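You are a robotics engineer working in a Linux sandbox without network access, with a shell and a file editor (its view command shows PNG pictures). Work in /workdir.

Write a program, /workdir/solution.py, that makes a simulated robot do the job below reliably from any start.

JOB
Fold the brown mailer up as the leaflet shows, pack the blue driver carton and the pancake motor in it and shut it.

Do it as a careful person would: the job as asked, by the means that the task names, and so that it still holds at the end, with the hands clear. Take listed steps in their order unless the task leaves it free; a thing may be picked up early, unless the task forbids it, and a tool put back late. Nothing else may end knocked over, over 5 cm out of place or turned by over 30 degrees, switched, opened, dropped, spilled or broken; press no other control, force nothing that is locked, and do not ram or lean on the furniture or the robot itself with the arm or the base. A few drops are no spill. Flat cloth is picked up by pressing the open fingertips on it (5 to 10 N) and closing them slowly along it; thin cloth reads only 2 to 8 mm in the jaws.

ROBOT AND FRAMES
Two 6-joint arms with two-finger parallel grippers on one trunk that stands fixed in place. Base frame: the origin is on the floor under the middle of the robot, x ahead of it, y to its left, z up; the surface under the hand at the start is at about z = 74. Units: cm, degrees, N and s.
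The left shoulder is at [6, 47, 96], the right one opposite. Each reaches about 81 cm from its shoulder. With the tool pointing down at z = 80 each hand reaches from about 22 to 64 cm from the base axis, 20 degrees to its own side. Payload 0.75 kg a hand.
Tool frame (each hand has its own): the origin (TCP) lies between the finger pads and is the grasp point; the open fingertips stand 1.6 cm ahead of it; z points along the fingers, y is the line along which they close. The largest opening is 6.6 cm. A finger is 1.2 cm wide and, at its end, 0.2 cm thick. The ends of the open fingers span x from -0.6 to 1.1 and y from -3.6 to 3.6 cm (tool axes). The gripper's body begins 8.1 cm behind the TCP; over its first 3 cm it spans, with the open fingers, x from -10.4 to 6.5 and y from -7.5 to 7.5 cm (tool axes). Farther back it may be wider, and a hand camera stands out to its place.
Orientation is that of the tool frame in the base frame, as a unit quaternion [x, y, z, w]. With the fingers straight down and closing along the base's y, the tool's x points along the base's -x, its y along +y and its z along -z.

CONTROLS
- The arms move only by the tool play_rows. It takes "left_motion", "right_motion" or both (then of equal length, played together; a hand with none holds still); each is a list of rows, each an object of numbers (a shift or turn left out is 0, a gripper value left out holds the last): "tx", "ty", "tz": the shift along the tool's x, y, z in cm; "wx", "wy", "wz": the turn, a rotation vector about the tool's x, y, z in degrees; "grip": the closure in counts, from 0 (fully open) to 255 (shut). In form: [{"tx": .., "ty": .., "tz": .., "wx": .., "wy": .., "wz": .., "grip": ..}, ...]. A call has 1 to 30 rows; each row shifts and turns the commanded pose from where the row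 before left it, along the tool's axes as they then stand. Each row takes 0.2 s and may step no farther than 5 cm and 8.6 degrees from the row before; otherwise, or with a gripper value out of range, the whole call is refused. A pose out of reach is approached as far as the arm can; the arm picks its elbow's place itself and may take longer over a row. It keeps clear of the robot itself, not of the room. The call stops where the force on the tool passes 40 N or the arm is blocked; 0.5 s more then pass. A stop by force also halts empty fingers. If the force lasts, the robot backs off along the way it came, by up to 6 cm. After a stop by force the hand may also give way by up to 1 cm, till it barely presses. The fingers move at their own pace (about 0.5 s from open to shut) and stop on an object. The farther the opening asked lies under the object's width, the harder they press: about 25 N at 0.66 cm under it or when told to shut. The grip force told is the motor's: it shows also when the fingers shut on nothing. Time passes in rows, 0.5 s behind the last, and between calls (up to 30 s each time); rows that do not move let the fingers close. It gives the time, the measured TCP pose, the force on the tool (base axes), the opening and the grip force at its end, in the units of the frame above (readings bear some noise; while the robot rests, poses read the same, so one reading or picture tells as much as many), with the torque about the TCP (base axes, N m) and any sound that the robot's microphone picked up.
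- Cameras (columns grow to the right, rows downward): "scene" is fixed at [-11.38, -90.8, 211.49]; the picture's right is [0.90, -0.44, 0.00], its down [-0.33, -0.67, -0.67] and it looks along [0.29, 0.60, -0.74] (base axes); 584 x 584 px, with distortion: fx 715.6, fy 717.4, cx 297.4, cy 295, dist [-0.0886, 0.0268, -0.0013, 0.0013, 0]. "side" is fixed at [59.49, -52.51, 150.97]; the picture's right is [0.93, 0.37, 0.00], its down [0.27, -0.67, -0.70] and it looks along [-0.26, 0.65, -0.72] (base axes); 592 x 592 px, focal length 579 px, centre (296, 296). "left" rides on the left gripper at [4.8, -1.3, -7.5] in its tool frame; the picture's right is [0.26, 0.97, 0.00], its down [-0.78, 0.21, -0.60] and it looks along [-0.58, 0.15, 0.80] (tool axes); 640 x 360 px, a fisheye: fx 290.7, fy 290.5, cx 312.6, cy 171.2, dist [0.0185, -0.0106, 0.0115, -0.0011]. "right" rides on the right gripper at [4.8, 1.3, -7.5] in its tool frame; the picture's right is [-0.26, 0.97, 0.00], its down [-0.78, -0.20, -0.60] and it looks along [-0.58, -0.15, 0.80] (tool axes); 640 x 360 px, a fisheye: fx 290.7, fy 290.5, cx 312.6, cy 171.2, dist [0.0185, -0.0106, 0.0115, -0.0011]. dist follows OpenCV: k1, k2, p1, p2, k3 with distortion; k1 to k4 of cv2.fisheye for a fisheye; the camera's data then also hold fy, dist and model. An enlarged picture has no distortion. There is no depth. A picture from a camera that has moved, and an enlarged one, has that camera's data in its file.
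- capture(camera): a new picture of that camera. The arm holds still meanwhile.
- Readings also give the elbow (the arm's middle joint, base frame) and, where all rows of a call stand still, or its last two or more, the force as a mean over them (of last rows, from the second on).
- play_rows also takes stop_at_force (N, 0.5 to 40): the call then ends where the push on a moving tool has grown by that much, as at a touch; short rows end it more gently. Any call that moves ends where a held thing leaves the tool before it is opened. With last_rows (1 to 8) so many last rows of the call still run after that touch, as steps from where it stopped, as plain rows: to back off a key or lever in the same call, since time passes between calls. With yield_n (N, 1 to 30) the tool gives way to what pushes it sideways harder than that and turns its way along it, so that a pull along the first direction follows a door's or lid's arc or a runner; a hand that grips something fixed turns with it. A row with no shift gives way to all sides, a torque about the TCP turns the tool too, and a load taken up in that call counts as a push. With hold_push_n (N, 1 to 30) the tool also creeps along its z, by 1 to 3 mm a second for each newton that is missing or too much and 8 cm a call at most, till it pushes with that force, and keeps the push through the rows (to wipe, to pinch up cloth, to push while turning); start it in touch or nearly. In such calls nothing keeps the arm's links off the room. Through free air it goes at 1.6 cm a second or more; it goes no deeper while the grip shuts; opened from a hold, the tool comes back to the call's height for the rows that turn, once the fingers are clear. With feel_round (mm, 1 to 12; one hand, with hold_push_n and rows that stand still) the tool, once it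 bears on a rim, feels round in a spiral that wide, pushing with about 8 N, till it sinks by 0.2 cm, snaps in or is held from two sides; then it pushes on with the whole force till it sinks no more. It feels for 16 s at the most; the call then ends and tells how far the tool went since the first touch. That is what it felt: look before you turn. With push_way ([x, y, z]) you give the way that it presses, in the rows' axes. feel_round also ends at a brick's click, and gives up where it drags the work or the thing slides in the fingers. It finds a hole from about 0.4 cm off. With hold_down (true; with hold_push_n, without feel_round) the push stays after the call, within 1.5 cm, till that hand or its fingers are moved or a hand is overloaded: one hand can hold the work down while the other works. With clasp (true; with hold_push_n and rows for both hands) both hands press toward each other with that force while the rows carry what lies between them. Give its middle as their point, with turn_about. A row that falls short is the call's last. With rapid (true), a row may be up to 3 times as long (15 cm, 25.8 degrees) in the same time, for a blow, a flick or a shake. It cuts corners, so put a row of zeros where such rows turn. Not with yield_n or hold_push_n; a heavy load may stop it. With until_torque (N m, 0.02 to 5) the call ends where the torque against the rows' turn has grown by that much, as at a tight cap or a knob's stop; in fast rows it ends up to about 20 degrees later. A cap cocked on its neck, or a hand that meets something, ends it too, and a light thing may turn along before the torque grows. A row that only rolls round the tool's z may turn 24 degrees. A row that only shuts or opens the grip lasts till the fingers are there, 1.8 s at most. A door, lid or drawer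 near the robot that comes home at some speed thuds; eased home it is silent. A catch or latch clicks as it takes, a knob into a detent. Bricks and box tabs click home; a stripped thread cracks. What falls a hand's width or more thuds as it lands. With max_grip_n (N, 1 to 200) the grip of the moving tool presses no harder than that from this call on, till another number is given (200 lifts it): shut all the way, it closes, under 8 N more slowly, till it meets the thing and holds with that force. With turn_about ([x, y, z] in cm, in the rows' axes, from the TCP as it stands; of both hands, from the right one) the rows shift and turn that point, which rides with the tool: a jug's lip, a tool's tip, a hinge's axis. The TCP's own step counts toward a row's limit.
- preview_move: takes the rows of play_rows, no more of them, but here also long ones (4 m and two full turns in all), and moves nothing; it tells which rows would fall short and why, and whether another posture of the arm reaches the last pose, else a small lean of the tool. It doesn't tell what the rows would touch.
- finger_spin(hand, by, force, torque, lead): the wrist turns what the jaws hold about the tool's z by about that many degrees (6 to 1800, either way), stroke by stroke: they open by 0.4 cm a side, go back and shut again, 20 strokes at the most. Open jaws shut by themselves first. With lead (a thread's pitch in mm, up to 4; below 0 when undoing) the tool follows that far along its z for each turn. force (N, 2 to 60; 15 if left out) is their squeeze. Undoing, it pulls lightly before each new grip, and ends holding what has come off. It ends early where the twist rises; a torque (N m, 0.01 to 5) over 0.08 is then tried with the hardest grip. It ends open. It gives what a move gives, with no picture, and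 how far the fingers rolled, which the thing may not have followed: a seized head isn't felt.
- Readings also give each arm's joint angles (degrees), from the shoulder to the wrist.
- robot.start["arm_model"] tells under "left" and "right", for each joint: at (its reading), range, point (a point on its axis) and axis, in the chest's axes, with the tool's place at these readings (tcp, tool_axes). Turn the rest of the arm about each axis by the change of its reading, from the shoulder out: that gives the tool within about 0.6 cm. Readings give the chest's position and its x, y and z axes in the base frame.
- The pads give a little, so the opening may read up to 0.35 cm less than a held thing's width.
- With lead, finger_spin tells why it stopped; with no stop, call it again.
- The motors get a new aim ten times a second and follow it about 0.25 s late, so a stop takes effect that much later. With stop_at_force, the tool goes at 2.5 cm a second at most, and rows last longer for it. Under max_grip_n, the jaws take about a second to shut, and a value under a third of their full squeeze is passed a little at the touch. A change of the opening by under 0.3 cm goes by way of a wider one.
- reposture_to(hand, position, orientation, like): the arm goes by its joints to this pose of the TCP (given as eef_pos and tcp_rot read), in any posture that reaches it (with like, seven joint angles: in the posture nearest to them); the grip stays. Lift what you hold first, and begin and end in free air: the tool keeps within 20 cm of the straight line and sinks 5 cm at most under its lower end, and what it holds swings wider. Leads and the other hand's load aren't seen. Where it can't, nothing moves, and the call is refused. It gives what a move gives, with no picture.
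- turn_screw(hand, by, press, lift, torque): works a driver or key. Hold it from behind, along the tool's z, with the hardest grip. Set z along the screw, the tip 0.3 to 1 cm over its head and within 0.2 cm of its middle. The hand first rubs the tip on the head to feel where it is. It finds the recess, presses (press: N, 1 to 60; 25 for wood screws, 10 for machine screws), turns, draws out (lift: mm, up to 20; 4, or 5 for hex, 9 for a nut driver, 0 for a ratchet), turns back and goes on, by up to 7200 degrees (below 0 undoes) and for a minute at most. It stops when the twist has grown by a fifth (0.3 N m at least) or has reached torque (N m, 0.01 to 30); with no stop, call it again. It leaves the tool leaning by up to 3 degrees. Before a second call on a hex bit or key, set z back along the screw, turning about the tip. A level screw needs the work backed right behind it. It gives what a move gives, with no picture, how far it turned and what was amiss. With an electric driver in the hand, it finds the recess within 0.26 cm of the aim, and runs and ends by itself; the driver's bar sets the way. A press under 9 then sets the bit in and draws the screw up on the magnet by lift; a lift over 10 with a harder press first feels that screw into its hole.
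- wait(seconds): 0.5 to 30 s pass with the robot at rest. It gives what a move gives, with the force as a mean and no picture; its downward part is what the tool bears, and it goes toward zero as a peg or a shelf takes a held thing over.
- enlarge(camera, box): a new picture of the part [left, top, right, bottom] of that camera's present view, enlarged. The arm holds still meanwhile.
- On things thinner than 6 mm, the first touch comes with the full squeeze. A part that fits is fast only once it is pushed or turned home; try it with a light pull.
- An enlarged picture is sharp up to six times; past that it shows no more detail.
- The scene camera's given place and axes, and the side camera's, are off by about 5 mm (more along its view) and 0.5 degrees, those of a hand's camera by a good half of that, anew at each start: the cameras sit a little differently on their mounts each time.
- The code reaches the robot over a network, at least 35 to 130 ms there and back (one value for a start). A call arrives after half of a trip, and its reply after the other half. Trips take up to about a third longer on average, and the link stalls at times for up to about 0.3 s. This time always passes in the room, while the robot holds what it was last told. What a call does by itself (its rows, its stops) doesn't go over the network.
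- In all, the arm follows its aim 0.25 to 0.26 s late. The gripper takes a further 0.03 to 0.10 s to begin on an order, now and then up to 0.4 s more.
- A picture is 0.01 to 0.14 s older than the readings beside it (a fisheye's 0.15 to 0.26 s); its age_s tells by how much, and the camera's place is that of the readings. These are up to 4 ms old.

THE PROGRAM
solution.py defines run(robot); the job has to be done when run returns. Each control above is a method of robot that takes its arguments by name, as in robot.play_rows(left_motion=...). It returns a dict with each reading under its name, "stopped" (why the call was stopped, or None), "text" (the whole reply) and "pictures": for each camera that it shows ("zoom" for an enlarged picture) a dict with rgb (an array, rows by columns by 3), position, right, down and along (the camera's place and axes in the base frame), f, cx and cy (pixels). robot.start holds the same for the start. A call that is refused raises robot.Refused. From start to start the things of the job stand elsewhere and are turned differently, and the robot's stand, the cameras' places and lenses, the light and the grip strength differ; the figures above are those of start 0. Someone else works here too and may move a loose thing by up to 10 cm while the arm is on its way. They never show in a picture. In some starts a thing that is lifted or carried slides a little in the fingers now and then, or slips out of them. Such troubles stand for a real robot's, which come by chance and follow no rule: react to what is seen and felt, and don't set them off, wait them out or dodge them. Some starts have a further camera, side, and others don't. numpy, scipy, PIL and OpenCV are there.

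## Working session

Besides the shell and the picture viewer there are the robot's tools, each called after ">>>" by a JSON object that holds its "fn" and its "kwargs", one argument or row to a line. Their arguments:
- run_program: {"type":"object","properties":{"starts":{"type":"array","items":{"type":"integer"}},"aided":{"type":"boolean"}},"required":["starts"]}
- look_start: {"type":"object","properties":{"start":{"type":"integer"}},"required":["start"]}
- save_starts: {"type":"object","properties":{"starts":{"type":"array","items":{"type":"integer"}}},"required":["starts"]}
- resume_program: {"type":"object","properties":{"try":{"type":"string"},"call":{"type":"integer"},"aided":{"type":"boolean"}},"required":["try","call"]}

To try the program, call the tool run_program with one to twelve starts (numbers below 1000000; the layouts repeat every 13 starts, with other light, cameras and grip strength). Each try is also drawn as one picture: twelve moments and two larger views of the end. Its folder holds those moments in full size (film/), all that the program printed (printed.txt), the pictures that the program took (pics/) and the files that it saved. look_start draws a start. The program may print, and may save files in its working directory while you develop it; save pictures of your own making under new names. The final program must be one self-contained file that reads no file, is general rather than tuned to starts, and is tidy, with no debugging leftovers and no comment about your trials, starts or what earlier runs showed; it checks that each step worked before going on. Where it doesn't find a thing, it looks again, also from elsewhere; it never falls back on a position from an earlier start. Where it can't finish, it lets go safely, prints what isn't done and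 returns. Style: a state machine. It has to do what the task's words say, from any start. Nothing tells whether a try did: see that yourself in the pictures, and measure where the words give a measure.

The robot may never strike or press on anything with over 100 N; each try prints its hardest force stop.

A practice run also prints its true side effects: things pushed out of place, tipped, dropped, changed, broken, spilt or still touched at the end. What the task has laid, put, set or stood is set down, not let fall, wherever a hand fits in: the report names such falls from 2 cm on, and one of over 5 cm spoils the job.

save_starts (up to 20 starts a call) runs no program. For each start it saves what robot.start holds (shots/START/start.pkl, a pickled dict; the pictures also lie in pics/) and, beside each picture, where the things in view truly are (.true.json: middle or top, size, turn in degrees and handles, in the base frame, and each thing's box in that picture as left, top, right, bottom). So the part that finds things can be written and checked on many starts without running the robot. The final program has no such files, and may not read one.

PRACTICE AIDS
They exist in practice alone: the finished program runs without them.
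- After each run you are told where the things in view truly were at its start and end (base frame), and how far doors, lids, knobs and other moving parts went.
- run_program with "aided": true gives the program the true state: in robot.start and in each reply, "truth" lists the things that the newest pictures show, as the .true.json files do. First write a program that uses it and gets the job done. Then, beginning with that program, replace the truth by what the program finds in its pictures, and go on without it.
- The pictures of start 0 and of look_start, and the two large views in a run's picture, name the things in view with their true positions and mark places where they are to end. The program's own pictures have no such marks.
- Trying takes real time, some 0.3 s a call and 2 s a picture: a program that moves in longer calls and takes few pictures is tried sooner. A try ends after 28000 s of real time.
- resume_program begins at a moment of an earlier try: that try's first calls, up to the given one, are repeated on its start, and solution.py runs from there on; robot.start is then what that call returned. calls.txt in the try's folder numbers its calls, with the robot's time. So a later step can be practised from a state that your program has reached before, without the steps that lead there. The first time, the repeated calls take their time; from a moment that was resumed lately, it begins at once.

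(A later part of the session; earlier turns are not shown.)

```bash
cd /workdir; cat > solution.py <<'E'
import numpy as np, pickle
def run(robot):
    print([a for a in dir(robot) if not a.startswith('_')])
    print(robot.start.get('truth'))
    r=robot.enlarge(camera='scene',box=[370,70,584,400])
    print(r.keys()); print(r['text'])
    for b in ([420,90,520,190],[480,120,580,220],[400,160,500,260],[450,200,550,300],[370,200,470,300],[420,260,540,380],[484,220,584,330]):
        robot.enlarge(camera='scene',box=b)
    robot.enlarge(camera='scene',box=[100,230,430,480])
    r=robot.play_rows(left_motion=[{'tz':-1}])
    print(r.keys()); print(r['text']); print(r['pictures'].keys())
    print(r.get('truth'))
    r=robot.preview_move(left_motion=[{'tz':10},{'tx':-60}])
    print(r)
E
```

```text
(no output)
```

>>> {"fn": "run_program", "kwargs": {
  "starts": [5],
  "aided": true
}}

```text
start 5: the program ran to its end; ended at 2 s after 11 calls; force stops 0; side effects: none; picture: runs/002_start5/film.png
truly, at the start (base frame, cm): brown mailer middle [35.7, 7.8, 74.1], turned -67.0 degrees; blue driver carton middle [40.0, 30.7, 74.9], turned 13.0 degrees; brown mailer inside top [36.1, 8.0, 74.3], turned -67.0 degrees; pancake motor middle [46.7, -20.7, 74.9], turned -82.0 degrees; brown mailer right front ear middle [32.1, -6.8, 74.1], turned to -0.0 degrees (shut 90.0, open 0.0); brown mailer right outer wall middle [40.7, -4.2, 74.1], turned to -0.0 degrees (shut 90.0, open 0.0); brown mailer right wall top middle [42.0, -7.4, 74.1], turned to 0.0 degrees (shut 90.0, open 0.0); brown mailer right inner wall middle [43.3, -10.6, 74.1], turned to 0.0 degrees (shut 90.0, open 0.0); brown mailer front wall middle [27.4, 4.4, 74.1], turned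 to 0.0 degrees (shut 90.0, open 0.0); brown mailer left back ear middle [39.3, 22.5, 74.1], turned to 0.0 degrees (shut 90.0, open 0.0); brown mailer left outer wall middle [30.7, 19.9, 74.1], turned to -0.0 degrees (shut 90.0, open 0.0); brown mailer left wall top middle [29.4, 23.1, 74.1], turned to 0.0 degrees (shut 90.0, open 0.0); brown mailer right back ear middle [48.6, 0.1, 74.1], turned to 0.0 degrees (shut 90.0, open 0.0); brown mailer left inner wall middle [28.1, 26.2, 74.1], turned to 0.0 degrees (shut 90.0, open 0.0); brown mailer left lid wing middle [48.1, 24.9, 74.1], turned to 0.0 degrees (shut 90.0, open 0.0); brown mailer left front ear middle [22.8, 15.6, 74.1], turned to -0.0 degrees (shut 90.0, open 0.0)
truly, at the end (base frame, cm): brown mailer middle [35.7, 7.8, 74.1], turned -67.0 degrees; blue driver carton middle [40.0, 30.7, 74.9], turned 13.0 degrees; brown mailer inside top [36.1, 8.0, 74.3], turned -67.0 degrees; pancake motor middle [46.7, -20.7, 74.9], turned -82.0 degrees; brown mailer right front ear middle [32.1, -6.8, 74.1], turned to -0.0 degrees (shut 90.0, open 0.0); brown mailer right outer wall middle [40.7, -4.2, 74.1], turned to -0.0 degrees (shut 90.0, open 0.0); brown mailer right wall top middle [42.0, -7.4, 74.1], turned to 0.0 degrees (shut 90.0, open 0.0); brown mailer right inner wall middle [43.3, -10.6, 74.1], turned to 0.0 degrees (shut 90.0, open 0.0); brown mailer front wall middle [27.4, 4.4, 74.1], turned to 0.0 degrees (shut 90.0, open 0.0); brown mailer right back ear middle [48.6, 0.1, 74.1], turned to 0.0 degrees (shut 90.0, open 0.0); brown mailer left back ear middle [39.3, 22.5, 74.1], turned to 0.0 degrees (shut 90.0, open 0.0); brown mailer left outer wall middle [30.7, 19.9, 74.1], turned to -0.0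 degrees (shut 90.0, open 0.0); brown mailer left wall top middle [29.4, 23.1, 74.1], turned to 0.0 degrees (shut 90.0, open 0.0); brown mailer left inner wall middle [28.1, 26.2, 74.1], turned to 0.0 degrees (shut 90.0, open 0.0); brown mailer left lid wing middle [48.1, 24.9, 74.1], turned to 0.0 degrees (shut 90.0, open 0.0); brown mailer left front ear middle [22.8, 15.6, 74.1], turned to -0.0 degrees (shut 90.0, open 0.0)
truly, parts that move: brown mailer right front ear turns from 90 (shut) to 0 (open) degrees: -0 at the start, -0 to -0 on the way, -0 at the end; brown mailer right outer wall turns from 90 (shut) to 0 (open) degrees: -0 at the start, -0 to -0 on the way, -0 at the end; brown mailer right wall top turns from 90 (shut) to 0 (open) degrees: 0 at the start, 0 to 0 on the way, 0 at the end; brown mailer right inner wall turns from 90 (shut) to 0 (open) degrees: 0 at the start, 0 to 0 on the way, 0 at the end; brown mailer front wall turns from 90 (shut) to 0 (open) degrees: 0 at the start, 0 to 0 on the way, 0 at the end; brown mailer left back ear turns from 90 (shut) to 0 (open) degrees: 0 at the start, 0 to 0 on the way, 0 at the end; brown mailer left outer wall turns from 90 (shut) to 0 (open) degrees: -0 at the start, -0 to -0 on the way, -0 at the end; brown mailer left wall top turns from 90 (shut) to 0 (open) degrees: 0 at the start, 0 to 0 on the way, 0 at the end
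0, 'tilt': 0, 'foot_top_z': [74.0, 75.8]}, {'name': 'brown mailer right front ear', 'centre': [32.1, -6.8, 74.1], 'handles': [[33.3, -8.5, 74.1]], 'moves': 'turns', 'axis': [-0.92, -0.38, 0.0], 'pivot': [30.9, -4.4, 74.1], 'now': -0.0, 'shut_open': [90.0, 0.0]}, {'name': 'brown mailer right outer wall', 'centre': [40.7, -4.2, 74.1], 'moves': 'turns', 'axis': [-0.92, -0.38, 0.0], 'pivot': [39.5, -1.2, 74.1], 'now': -0.0, 'shut_open': [90.0, 0.0]}, {'name': 'brown mailer right wall top', 'centre': [42.0, -7.4, 74.1], 'moves': 'turns', 'axis': [-0.92, -0.38, 0.0], 'pivot': [41.9, -7.1, 74.1], 'now': 0.0, 'shut_open': [90.0, 0.0]}, {'name': 'brown mailer right inner wall', 'centre': [43.3, -10.6, 74.1], 'handles': [[44.2, -12.7, 74.1]], 'moves': 'turns', 'axis': [-0.92, -0.38, 0.0], 'pivot': [42.2, -7.7, 74.1], 'now': 0.0, 'shut_open': [90.0, 0.0]}, {'name': 'brown mailer front wall', 'centre': [27.4, 4.4, 74.1], 'moves': 'turns', 'axis': [-0.38, 0.92, 0.0], 'pivot': [30.3, 5.6, 74.1], 'now': 0.0, 'shut_open': [90.0, 0.0]}, {'name': 'brown mailer right back ear', 'centre': [48.6, 0.1, 74.1], 'handles': [[49.0, -2.0, 74.1]], 'moves': 'turns', 'axis': [-0.92, -0.38, 0.0], 'pivot': [47.8, 2.6, 74.1], 'now': 0.0, 'shut_open': [90.0, 0.0]}, {'name': 'brown mailer left back ear', 'centre': [39.3, 22.5, 74.1], 'handles': [[38.2, 24.2, 74.1]], 'moves': 'turns', 'axis': [0.92, 0.38, 0.0], 'pivot': [40.5, 20.1, 74.1], 'now': 0.0, 'shut_open': [90.0, 0.0]}, {'name': 'brown mailer left outer wall', 'centre': [30.7, 19.9, 74.1], 'moves': 'turns', 'axis': [0.92, 0.38, 0.0], 'pivot': [32.0, 16.9, 74.1], 'now': -0.0, 'shut_open': [90.0, 0.0]}, {'name': 'brown mailer left wall top', 'centre': [29.4, 23.1, 74.1], 'moves': 'turns', 'axis': [0.92, 0.38, 0.0], 'pivot': [29.5, 22.7, 74.1], 'now':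 0.0, 'shut_open': [90.0, 0.0]}, {'name': 'brown mailer left inner wall', 'centre': [28.1, 26.2, 74.1], 'handles': [[27.2, 28.4, 74.1]], 'moves': 'turns', 'axis': [0.92, 0.38, 0.0], 'pivot': [29.3, 23.4, 74.1], 'now': 0.0, 'shut_open': [90.0, 0.0]}, {'name': 'brown mailer left lid wing', 'centre': [48.1, 24.9, 74.1], 'handles': [[48.4, 27.5, 74.1]], 'moves': 'turns', 'axis': [0.92, 0.38, 0.0], 'pivot': [48.8, 22.7, 74.1], 'now': 0.0, 'shut_open': [90.0, 0.0]}, {'name': 'brown mailer left front ear', 'centre': [22.8, 15.6, 74.1], 'handles': [[22.4, 17.7, 74.1]], 'moves': 'turns', 'axis': [0.92, 0.38, 0.0], 'pivot': [23.7, 13.1, 74.1], 'now': -0.0, 'shut_open': [90.0, 0.0]}], 'pictures': {}}
```

```bash
cd /workdir; ls -R runs/002_start5; cut -c1-700 runs/002_start5/printed.txt; cat runs/002_start5/calls.txt
```

```text
runs/002_start5:
calls.txt
film
film.png
pics
printed.txt
solution.py

runs/002_start5/film:
00_0s.png
01_0s.png
02_0s.png
03_0s.png
04_0s.png
05_0s.png
06_2s.png
07_2s.png
08_2s.png
09_2s.png
10_2s.png
11_2s.png

runs/002_start5/pics:
000_left.json
000_left.png
000_right.json
000_right.png
000_scene.json
000_scene.png
000_side.json
000_side.png
001_zoom.json
001_zoom.png
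002_zoom.json
002_zoom.png
003_zoom.json
003_zoom.png
004_zoom.json
004_zoom.png
005_zoom.json
005_zoom.png
006_zoom.json
006_zoom.png
007_zoom.json
007_zoom.png
008_zoom.json
008_zoom.png
009_zoom.json
009_zoom.png
['Refused', 'start']
[{'name': 'brown mailer', 'centre': [35.7, 7.8, 74.1], 'size': [19.6, 11.8, 0.3], 'yaw': -67.0, 'tilt': 0, 'foot_top_z': [74.0, 74.3]}, {'name': 'blue driver carton', 'centre': [40.0, 30.7, 74.9], 'size': [7.2, 4.6, 1.8], 'yaw': 13.0, 'tilt': 0, 'foot_top_z': [74.0, 75.8]}, {'name': 'brown mailer inside', 'top': [36.1, 8.0, 74.3], 'size': [15.2, 9.1], 'yaw': -67.0}, {'name': 'pancake motor', 'centre': [46.7, -20.7, 74.9], 'size': [4.8, 4.8, 1.8], 'yaw': -82.0, 'tilt': 0, 'foot_top_z': [74.0, 75.8]}, {'name': 'brown mailer right front ear', 'centre': [32.1, -6.8, 74.1], 'handles': [[33.3, -8.5, 74.1]], 'moves': 'turns', 'axis': [-0.92, -0.38, 0.0], 'pivot': [30.9, -4.4, 74.1], 'now': -0.0, 's
dict_keys(['stopped', 'text', '1.74 times; it has an f, cx and cy of its own', 'truth', 'pictures'])
1.74 times; it has an f, cx and cy of its own
dict_keys(['stopped', 'text', 'time_s', 'left_eef_pos', 'left_tcp_rot', 'left_wrist_force', 'left_torque', 'left_finger_gap', 'left_finger_force', 'left_joint angles', 'left_elbow', 'right_eef_pos', 'right_tcp_rot', 'right_wrist_force', 'right_torque', 'right_finger_gap', 'right_finger_force', 'right_joint angles', 'right_elbow', "left joints allow a turn about the tool's z of", 'chest position', 'chest axes', 'truth', 'pictures'])
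time_s: 1.7
left_eef_pos: [35.1, 22.62, 105.56]
left_tcp_rot: [0.001, 1.0, 0.006, -0.008]
left_wrist_force: [-2.2, 2.3, -4.4]
left_torque: [-0.18, -0.16, 0.01]
left_finger_gap: 6.6
left_finger_force: 0.0
left_joint angles: [40.0, 4.7, 0.0, 85.1, 0.0, 91.4, 39.8]
left_elbow: [12.47, 41.84, 125.08]
right_eef_pos: [34.46, -7.31, 101.31]
right_tcp_rot: [-0.002, 1.0, -0.008, -0.005]
right_wrist_force: [-4.2, -6.9, -3.0]
right_torque: [0.21, -0.12, -0.02]
right_finger_gap: 6.58
right_finger_force: 0.1
right_joint angles: [54.4, 27.8, 0.0, 59.3, 0.0, 94.0, 54.1]
right_elbow: [17.09, -31.31, 119.96]
left joints allow a turn about the tool's z of: [210.0, -130.0]
chest position: [-0.01, -0.0, 95.99]
chest axes: [[1.0, 0.0, 0.0], [0.0, 1.0, 0.0], [0.0, 0.0, 1.0]]
dict_keys([])
[{'name': 'brown mailer', 'centre': [35.7, 7.8, 74.1], 'size': [19.6, 11.8, 0.3], 'yaw': -67.0, 'tilt': 0, 'foot_top_z': [74.0, 74.3]}, {'name': 'blue driver carton', 'centre': [40.0, 30.7, 74.9], 'size': [7.2, 4.6, 1.8], 'yaw': 13.0, 'tilt': 0, 'foot_top_z': [74.0, 75.8]}, {'name': 'brown mailer inside', 'top': [36.1, 8.0, 74.3], 'size': [15.2, 9.1], 'yaw': -67.0}, {'name': 'pancake motor', 'centre': [46.7, -20.7, 74.9], 'size': [4.8, 4.8, 1.8], 'yaw': -82.0, 'tilt': 0, 'foot_top_z': [74.0, 75.8]}, {'name': 'brown mailer right front ear', 'centre': [32.1, -6.8, 74.1], 'handles': [[33.3, -8.5, 74.1]], 'moves': 'turns', 'axis': [-0.92, -0.38, 0.0], 'pivot': [30.9, -4.4, 74.1], 'now': -0.0, 's
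{'stopped': None, 'text': 'left hand would fall short: row 2 (row 2: the arm is stretched; short by 37.6 cm and 0.0 degrees; no clear posture reaches the last pose from here)', 'left hand would fall short': 'row 2 (row 2: the arm is stretched; short by 37.6 cm and 0.0 degrees; no clear posture reaches the last pose from here)', 'truth': [{'name': 'brown mailer', 'centre': [35.7, 7.8, 74.1], 'size': [19.6, 11.8, 0.3], 'yaw': -67.0, 'tilt': 0, 'foot_top_z': [74.0, 74.3]}, {'name': 'blue driver carton', 'centre': [40.0, 30.7, 74.9], 'size': [7.2, 4.6, 1.8], 'yaw': 13.0, 'tilt': 0, 'foot_top_z': [74.0, 75.8]}, {'name': 'brown mailer inside', 'top': [36.1, 8.0, 74.3], 'size': [15.2, 9.1], 'yaw': 
1 0.1 s enlarge
2 0.2 s enlarge
3 0.3 s enlarge
4 0.4 s enlarge
5 0.5 s enlarge
6 0.6 s enlarge
7 0.7 s enlarge
8 0.8 s enlarge
9 0.9 s enlarge
10 1.7 s play_rows
11 1.8 s preview_move
```

View /workdir/runs/002_start5/pics/001_zoom.png

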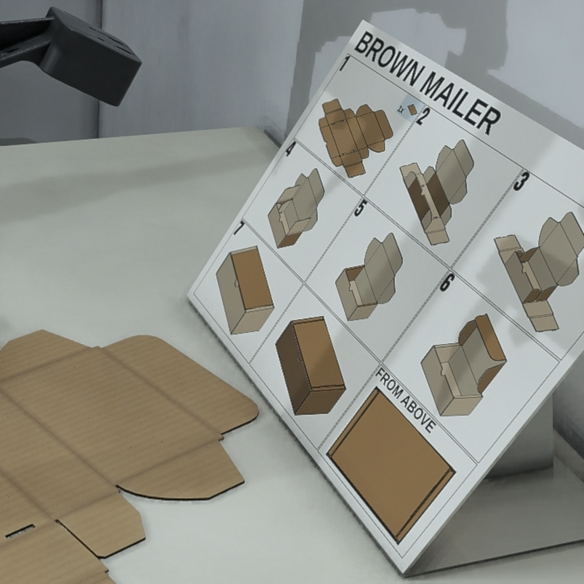

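```bash
cd /workdir; python3 -c "
from PIL import Image
W=Image.new('RGB',(584*3,584*3))
for i in range(2,9):
    im=Image.open(f'runs/002_start5/pics/00{i}_zoom.png'); print(im.size)
    W.paste(im,(((i-2)%3)*584,((i-2)//3)*584))
W.paste(Image.open('runs/002_start5/pics/009_zoom.png'),(584,584*2))
W.save('pics/leaf.png')"; cat runs/002_start5/pics/009_zoom.json
```

```text
(584, 584)
(584, 584)
(584, 584)
(584, 584)
(584, 584)
(584, 584)
(584, 584)
{"position": [29.2, -66.86, 132.54], "right": [0.979, -0.2039, 0.0], "down": [-0.1149, -0.5515, -0.8262], "along": [0.1685, 0.8089, -0.5633], "f": 1193.6, "cx": 350.2, "cy": 185.2, "age_s": 0.037}
```

View /workdir/pics/leaf.png

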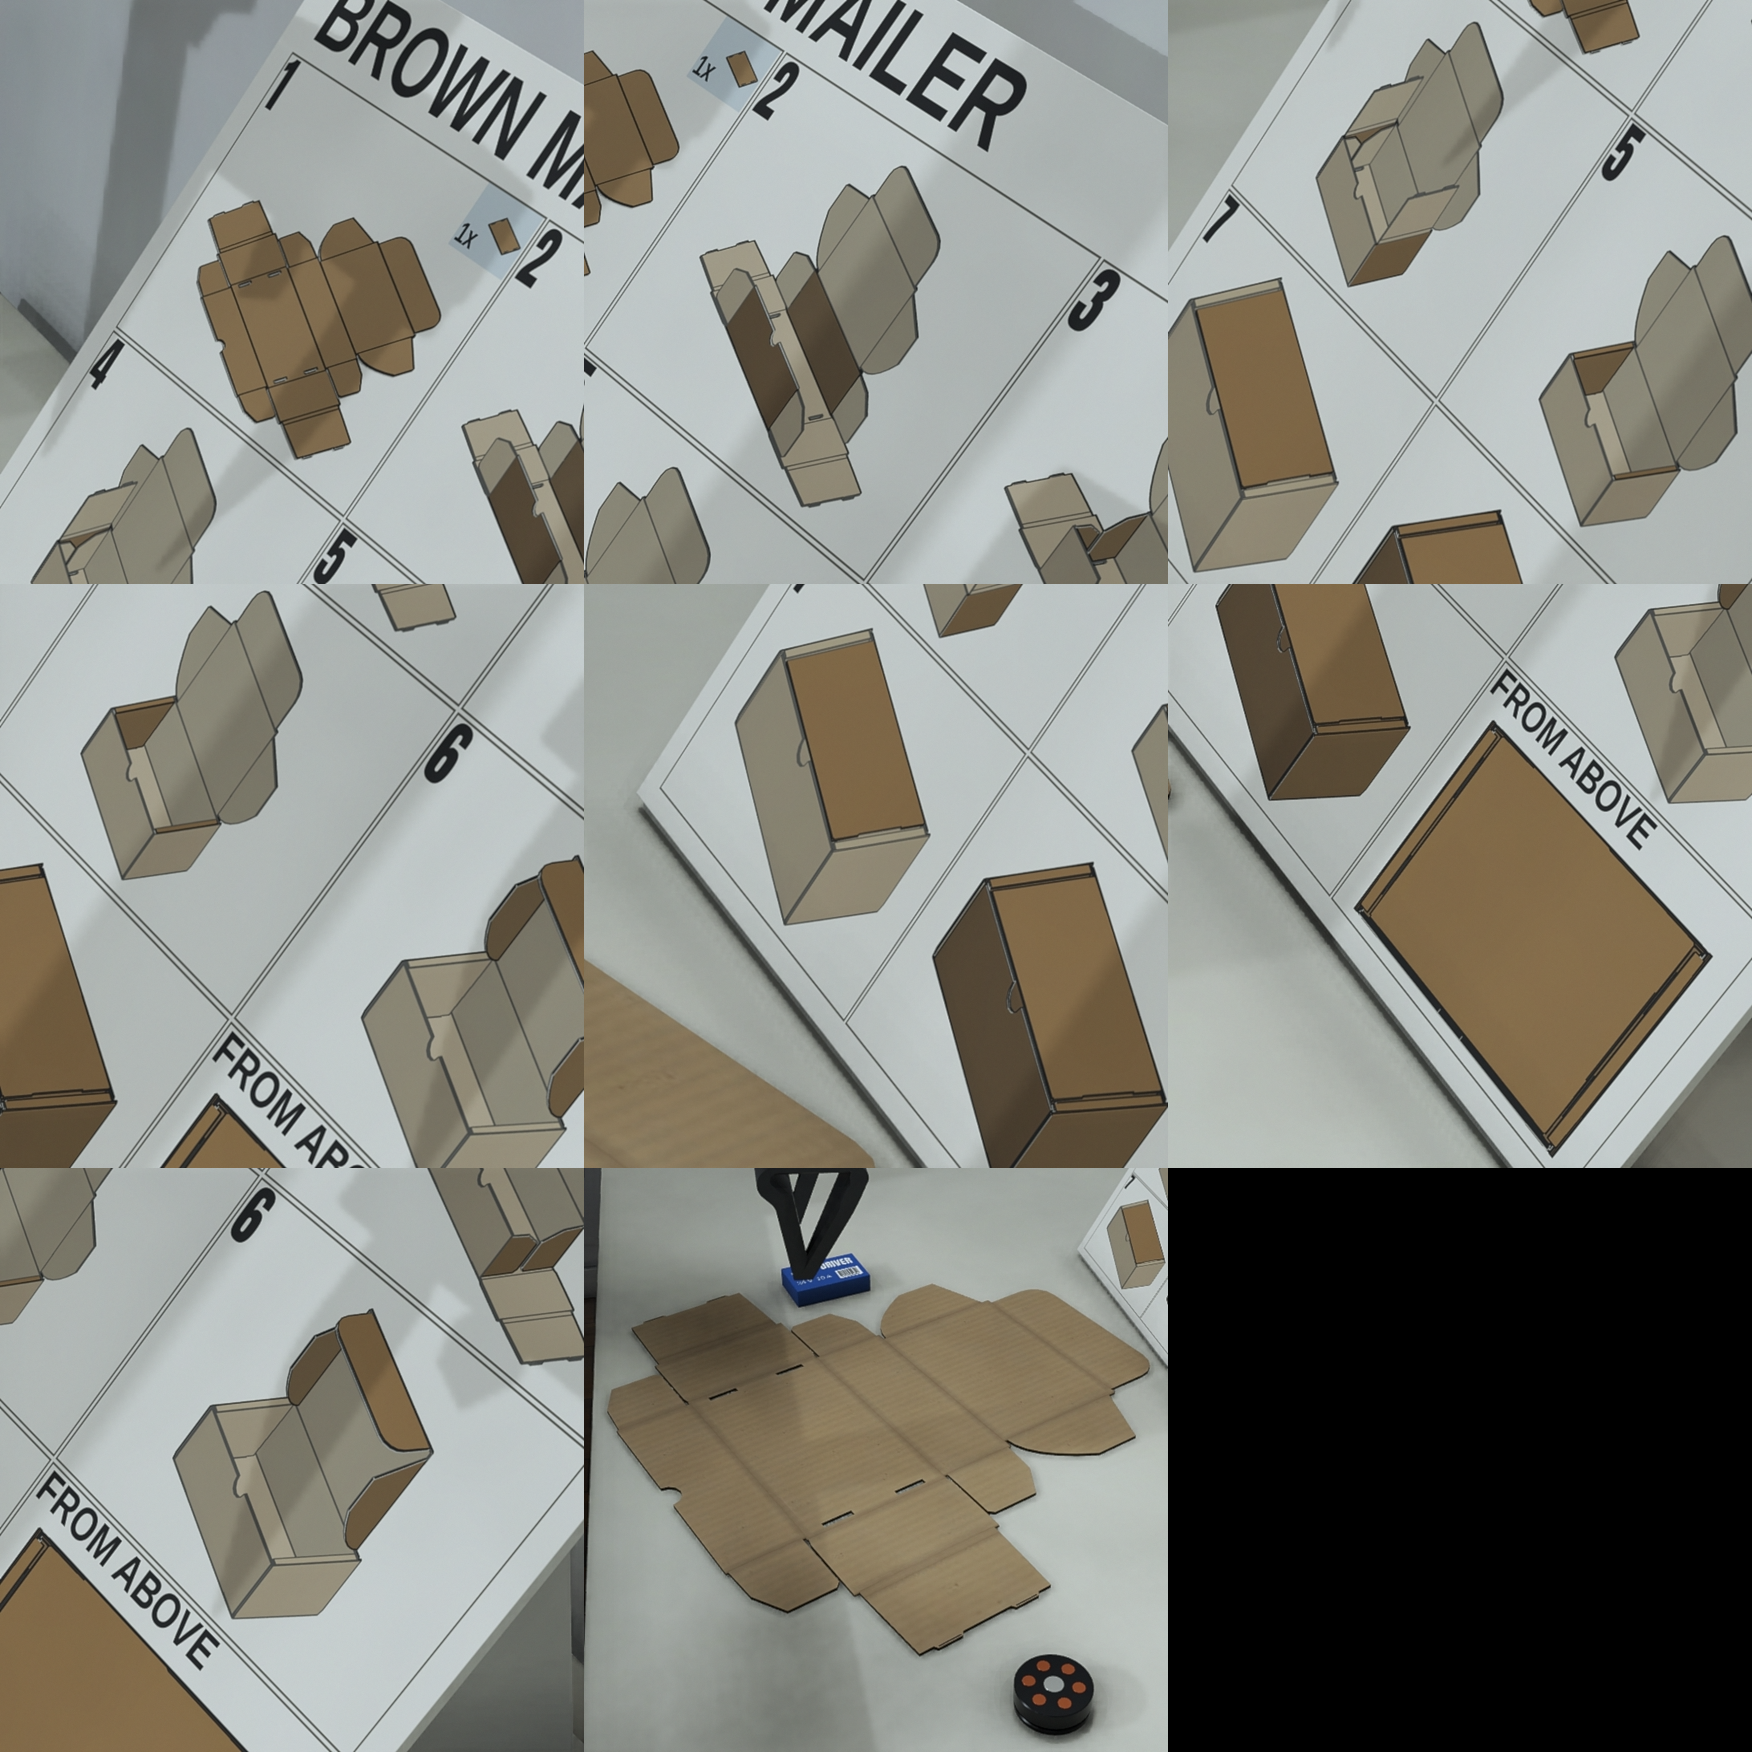

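```bash
mkdir -p /workdir/dev; cd /workdir; cat > dev/cam.py <<'E'
import numpy as np, cv2, json, glob, pickle
from PIL import Image
def project(p, P):
    P=np.asarray(P,float); d=P-np.asarray(p['position'])
    x=d@np.asarray(p['right']); y=d@np.asarray(p['down']); z=d@np.asarray(p['along'])
    m=p.get('model')
    if m=='fisheye':
        r=np.hypot(x,y)+1e-12; th=np.arctan2(r,z); k=p['dist']; t2=th*th
        td=th*(1+t2*(k[0]+t2*(k[1]+t2*(k[2]+t2*k[3]))))
        a=x/r*td; b=y/r*td
    else:
        a=x/z; b=y/z
        if m=='radial':
            k1,k2,p1,p2,k3=p['dist']; r2=a*a+b*b; g=1+r2*(k1+r2*(k2+r2*k3))
            a,b=a*g+2*p1*a*b+p2*(r2+2*a*a), b*g+p1*(r2+2*b*b)+2*p2*a*b
    return np.stack([p['f']*a+p['cx'], p.get('fy',p['f'])*b+p['cy']],-1)
def load(path):
    p=json.load(open(path[:-4]+'.json')); p['rgb']=np.array(Image.open(path).convert('RGB')); return p
def rect(p,x0,x1,y0,y1,z,s,org=(0,0),yaw=0):
    u=np.arange(x1,x0,-1/s); v=np.arange(y1,y0,-1/s)
    U,V=np.meshgrid(u,v,indexing='ij'); c,sn=np.cos(np.radians(yaw)),np.sin(np.radians(yaw))
    P=np.stack([org[0]+c*U-sn*V,org[1]+sn*U+c*V,np.full_like(U,z)],-1)
    q=project(p,P).astype(np.float32)
    return cv2.remap(p['rgb'],q[...,0],q[...,1],cv2.INTER_CUBIC)
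def truth(s):
    T={}
    for f in glob.glob(f'/workdir/shots/{s}/pics/*.true.json'):
        for t in json.load(open(f))['things']: T[t['name']]=t
    return T
E
python3 -c "
import sys; sys.path.insert(0,'dev')
from cam import *
import collections
D=collections.defaultdict(list)
for s in range(13):
    T=truth(s); c=np.array(T['brown mailer']['centre'])
    ax=[t for t in T.values() if t['name'].endswith('left outer wall')][0]
    l=T['brown mailer left inner wall']['centre']; r=T['brown mailer right inner wall']['centre']
    v=np.array(l)-r; v/=np.linalg.norm(v); u=np.array([v[1],-v[0],0]); R=np.array([u,v,[0,0,1]])
    for n,t in T.items():
        if 'pivot' in t: D[n].append(np.r_[R@(t['pivot']-c),R@(t['centre']-c), R@(t['handles'][0]-c) if 'handles' in t else [0,0,0]])
for n in sorted(D): print(n,len(D[n]),np.mean(D[n],0).round(2)[[0,1,3,4,6,7]])
p=load('runs/002_start5/pics/009_zoom.png')
im=rect(p,-15,32,-26,26,74.28,24,(35.7,7.8),23)
for k in range(-15,33,5): cv2.line(im,(0,int((32-k)*24)),(15,int((32-k)*24)),(255,0,0)); cv2.putText(im,str(k),(18,int((32-k)*24)),0,.5,(255,0,0))
for k in range(-25,26,5): cv2.line(im,(int((26-k)*24),0),(int((26-k)*24),15),(255,0,0)); cv2.putText(im,str(k),(int((26-k)*24),30),0,.5,(255,0,0))
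Image.fromarray(im).save('pics/rect.png')
"
```

```text
Traceback (most recent call last):
  File "<string>", line 9, in <module>
    l=T['brown mailer left inner wall']['centre']; r=T['brown mailer right inner wall']['centre']
      ~^^^^^^^^^^^^^^^^^^^^^^^^^^^^^^^^
KeyError: 'brown mailer left inner wall'
```

View /workdir/pics/rect.png

```text
The path /workdir/pics/rect.png does not exist. Please provide a valid path.
```

```bash
cd /workdir; python3 -c "
import sys; sys.path.insert(0,'dev')
from cam import *
import collections
D=collections.defaultdict(list)
for s in range(13):
    T=truth(s); c=np.array(T['brown mailer']['centre'])
    try: l=T['brown mailer left inner wall']['centre']; r=T['brown mailer right inner wall']['centre']
    except KeyError: continue
    v=np.array(l)-r; v/=np.linalg.norm(v); u=np.array([v[1],-v[0],0]); R=np.array([u,v,[0,0,1]])
    for n,t in T.items():
        if 'pivot' in t: D[n].append(np.r_[R@(t['pivot']-c),R@(t['centre']-c), R@(t['handles'][0]-c) if 'handles' in t else [0,0,0]])
for n in sorted(D): print(n,len(D[n]),np.mean(D[n],0).round(2)[[0,1,3,4,6,7]])
p=load('runs/002_start5/pics/009_zoom.png')
im=rect(p,-15,32,-26,26,74.28,24,(35.7,7.8),23)
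for k in range(-15,33,5): cv2.line(im,(0,int((32-k)*24)),(15,int((32-k)*24)),(255,0,0)); cv2.putText(im,str(k),(18,int((32-k)*24)),0,.5,(255,0,0))
for k in range(-25,26,5): cv2.line(im,(int((26-k)*24),0),(int((26-k)*24),15),(255,0,0)); cv2.putText(im,str(k),(int((26-k)*24),30),0,.5,(255,0,0))
Image.fromarray(im).save('pics/rect.png')
"
```

```text
brown mailer back wall 10 [ 5.89  0.01  9.06 -0.01  0.    0.  ]
brown mailer front wall 10 [-5.9   0.   -9.03  0.02  0.    0.  ]
brown mailer left back ear 10 [ 9.14  9.49  8.92 12.13  8.51 14.19]
brown mailer left front ear 5 [-9.13  9.46 -8.95 12.11 -8.53 14.2 ]
brown mailer left inner wall 12 [ 0.   16.83 -0.   19.92  0.   22.26]
brown mailer left lid wing 6 [17.77  8.73 18.   11.04 19.22 13.33]
brown mailer left outer wall 12 [1.00e-02 9.84e+00 0.00e+00 1.30e+01 0.00e+00 0.00e+00]
brown mailer left wall top 12 [-0.000e+00  1.615e+01  1.000e-02  1.649e+01  0.000e+00  0.000e+00]
brown mailer lid 2 [12.23  0.   17.93  0.02  0.    0.  ]
brown mailer right back ear 12 [  9.12  -9.48   8.92 -12.1    8.51 -14.18]
brown mailer right front ear 12 [ -9.15  -9.46  -8.93 -12.11  -8.53 -14.17]
brown mailer right inner wall 12 [-0.000e+00 -1.680e+01 -0.000e+00 -1.991e+01 -1.000e-02 -2.223e+01]
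brown mailer right lid wing 5 [ 17.76  -8.71  18.   -11.04  19.21 -13.31]
brown mailer right outer wall 12 [ 1.00e-02 -9.83e+00 -1.00e-02 -1.30e+01  0.00e+00  0.00e+00]
brown mailer right wall top 12 [-1.000e-02 -1.613e+01 -2.000e-02 -1.648e+01  0.000e+00  0.000e+00]
```

View /workdir/pics/rect.png

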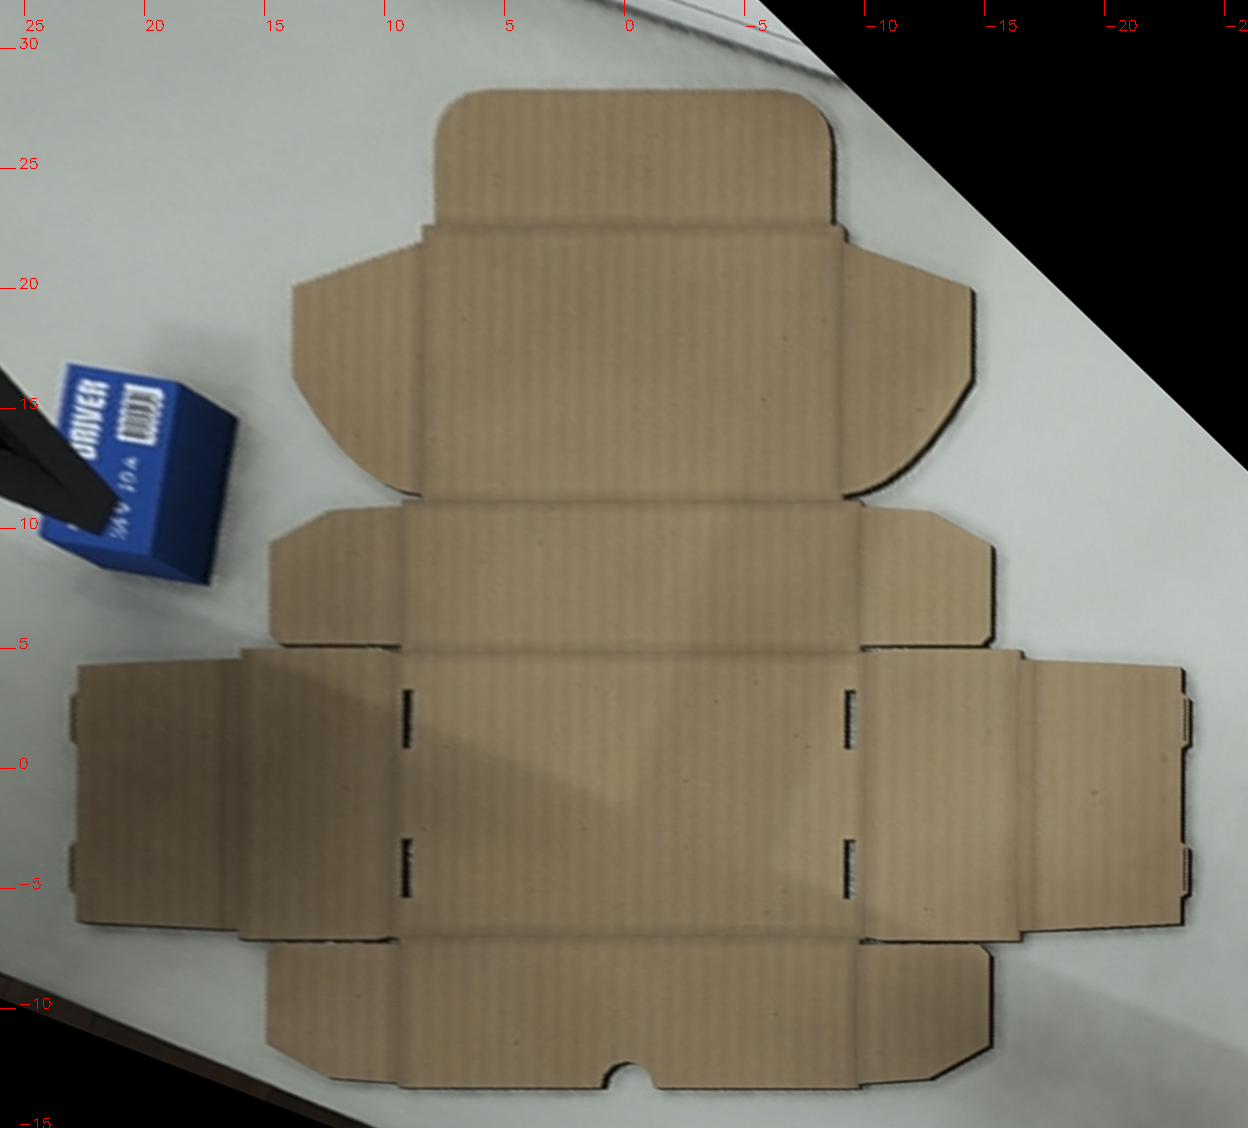

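```bash
cd /workdir; python3 -c "
import sys; sys.path.insert(0,'dev')
from cam import *
W=Image.new('RGB',(600*3,450*3))
for i,(s,c) in enumerate([(1,'scene'),(7,'scene'),(10,'scene'),(3,'side'),(5,'scene'),(6,'scene'),(9,'side'),(11,'side'),(8,'scene')]):
    p=load(f'shots/{s}/pics/000_{c}.png')
    im=rect(p,5,95,-55,65,74,5)
    for k in range(10,95,10): cv2.line(im,(0,int((95-k)*5)),(600,int((95-k)*5)),(255,0,0)); cv2.putText(im,str(k),(0,int((95-k)*5)),0,.4,(255,255,0))
    for k in range(-50,65,10): cv2.putText(im,str(k),(int((65-k)*5),12),0,.4,(255,255,0))
    W.paste(Image.fromarray(im),((i%3)*600,(i//3)*450))
W.save('pics/rect.png')
"
```

```text
(no output)
```

View /workdir/pics/rect.png

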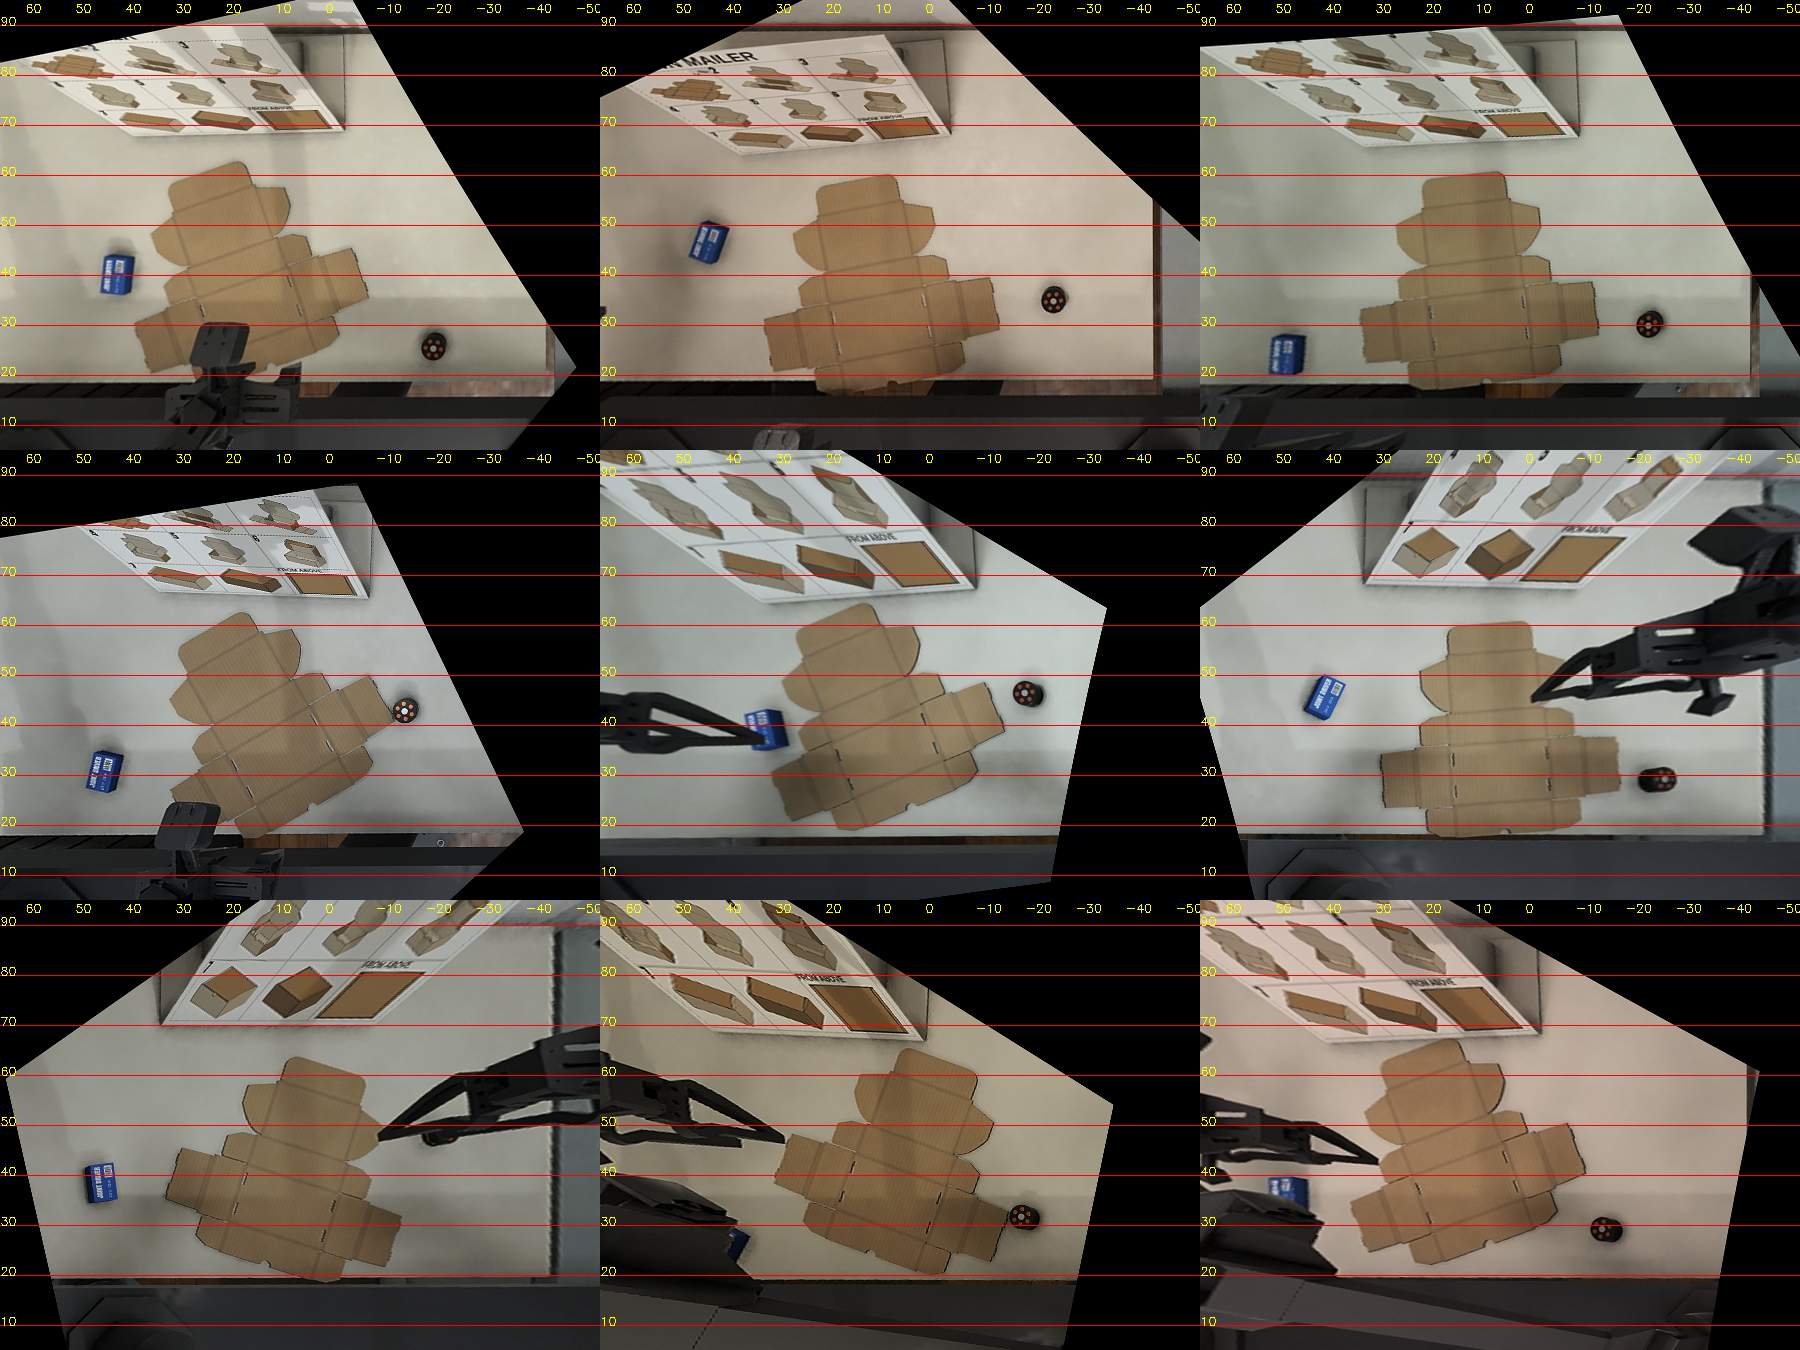

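```bash
cd /workdir; cat > dev/lib0.py <<'E'
import numpy as np, pickle, time
from scipy.spatial.transform import Rotation as Rot
np.set_printoptions(precision=2,suppress=True,linewidth=160)
def unit(v):
    v=np.asarray(v,float); return v/np.linalg.norm(v)
def frame(z,y):
    z=unit(z); y=np.asarray(y,float); y=unit(y-z*(y@z)); return np.column_stack([np.cross(y,z),y,z])
def rv(v): return Rot.from_rotvec(np.radians(v)).as_matrix()
def rotvec(R): return np.degrees(Rot.from_matrix(R).as_rotvec())
DOWN=frame([0,0,-1],[0,1,0])
class Rig:
    def __init__(s,robot,cmd=None):
        s.robot=robot; s.log=[]; s.r=robot.start; s.T={}; s.n=0
        s.cmd=cmd or {h:s.meas(h) for h in('left','right')}
        s.note(robot.start,'start')
    def meas(s,h): return np.array(s.r[h+'_eef_pos']),Rot.from_quat(s.r[h+'_tcp_rot']).as_matrix()
    def note(s,r,kind):
        if 'left_eef_pos' in r: s.r=r
        s.fresh={t['name'].replace('brown mailer ',''):t for t in r.get('truth',[])}
        s.T.update(s.fresh)
        s.log.append(dict(kind=kind,r={k:v for k,v in r.items() if k!='pictures'},cmd=dict(s.cmd)))
    def call(s,name,**k):
        r=getattr(s.robot,name)(**k); s.n+=1; s.note(r,name); return r
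    def save(s): pickle.dump(s.log,open('log.pkl','wb'))
    def go(s,left=None,right=None,v=3.0,w=7.0,still=0,**opt):
        """paths: list of (p,R,grip)"""
        P={h:p for h,p in(('left',left),('right',right)) if p}
        P={h:(p if isinstance(p,list) else [p]) for h,p in P.items()}
        cur={h:s.cmd[h] for h in P}; seq={h:[] for h in P}
        for i in range(max(len(p) for p in P.values())):
            tg={h:P[h][min(i,len(P[h])-1)] for h in P}
            n=max(1,*[int(np.ceil(max(np.linalg.norm(tg[h][0]-cur[h][0])/v,np.linalg.norm(rotvec(cur[h][1].T@tg[h][1]))/w))) for h in P])
            for h in P:
                p0,R0=cur[h]; p1,R1=np.asarray(tg[h][0],float),tg[h][1]; d=rotvec(R0.T@R1)
                for k in range(1,n+1): seq[h].append((p0+(p1-p0)*k/n,R0@rv(d*k/n),tg[h][2] if len(tg[h])>2 else None))
                cur[h]=(p1,R1)
        for h in P: seq[h]+=[seq[h][-1]]*still
        N=len(next(iter(seq.values())))
        for a in range(0,N,30):
            k={}
            for h in P:
                rows=[]; p0,R0=s.cmd[h]
                for p,R,g in seq[h][a:a+30]:
                    t=R0.T@(p-p0); d=rotvec(R0.T@R)
                    row=dict(zip(('tx','ty','tz','wx','wy','wz'),map(float,[*t,*d])))
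                    if g is not None: row['grip']=int(g)
                    rows.append(row); p0,R0=p,R
                s.cmd[h]=(p0,R0); k[h+'_motion']=rows
            r=s.call('play_rows',**k,**opt)
            if r['stopped']:
                print('STOP',r['stopped'])
                for h in P: s.cmd[h]=s.meas(h)
                break
        return r
    def show(s,tag,hs=('left','right')):
        out=f'[{s.n}] {tag} t={s.r["time_s"]}'
        for h in hs:
            p,R=s.meas(h); c,C=s.cmd[h]
            out+=f' | {h[0]} p={p} e={p-c} er={rotvec(R@C.T).round(1)} F={np.array(s.r[h+"_wrist_force"])} g={s.r[h+"_finger_gap"]}'
        print(out)
E
cat > dev/e1.py <<'E'
def run(robot):
    g=Rig(robot); g.show('start')
    for i in range(3):
        g.call('play_rows',left_motion=[{}],right_motion=[{}]); g.show('zero')
    for p in ([45,30,95],[45,30,85],[45,30,95],[35,20,90],[35,10,85],[35,20,85],[35,20.5,85],[35,21,85],[35,21,85.5],[35,21,86],[35,21,85.5],[35,21,85]):
        p=np.array(p,float)
        g.go(left=(p,DOWN),right=(p*[1,-1,1],DOWN)); g.show('go')
    g.call('wait',seconds=2); g.show('wait')
    g.go(left=([50,42,78],DOWN,255),right=([32,-22,78],DOWN,0)); g.show('go')
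    for z in (77,76.5,76,75.5,75,74.5,74,73.5,73):
        g.go(left=([50,42,z],DOWN,255),right=([32,-22,z],DOWN,0),still=2); g.show(f'down {z}')
    g.call('capture',camera='scene')
    g.call('capture',camera='left')
    g.call('capture',camera='right')
    g.save()
E
cat dev/lib0.py dev/e1.py > solution.py
```

```text
(no output)
```

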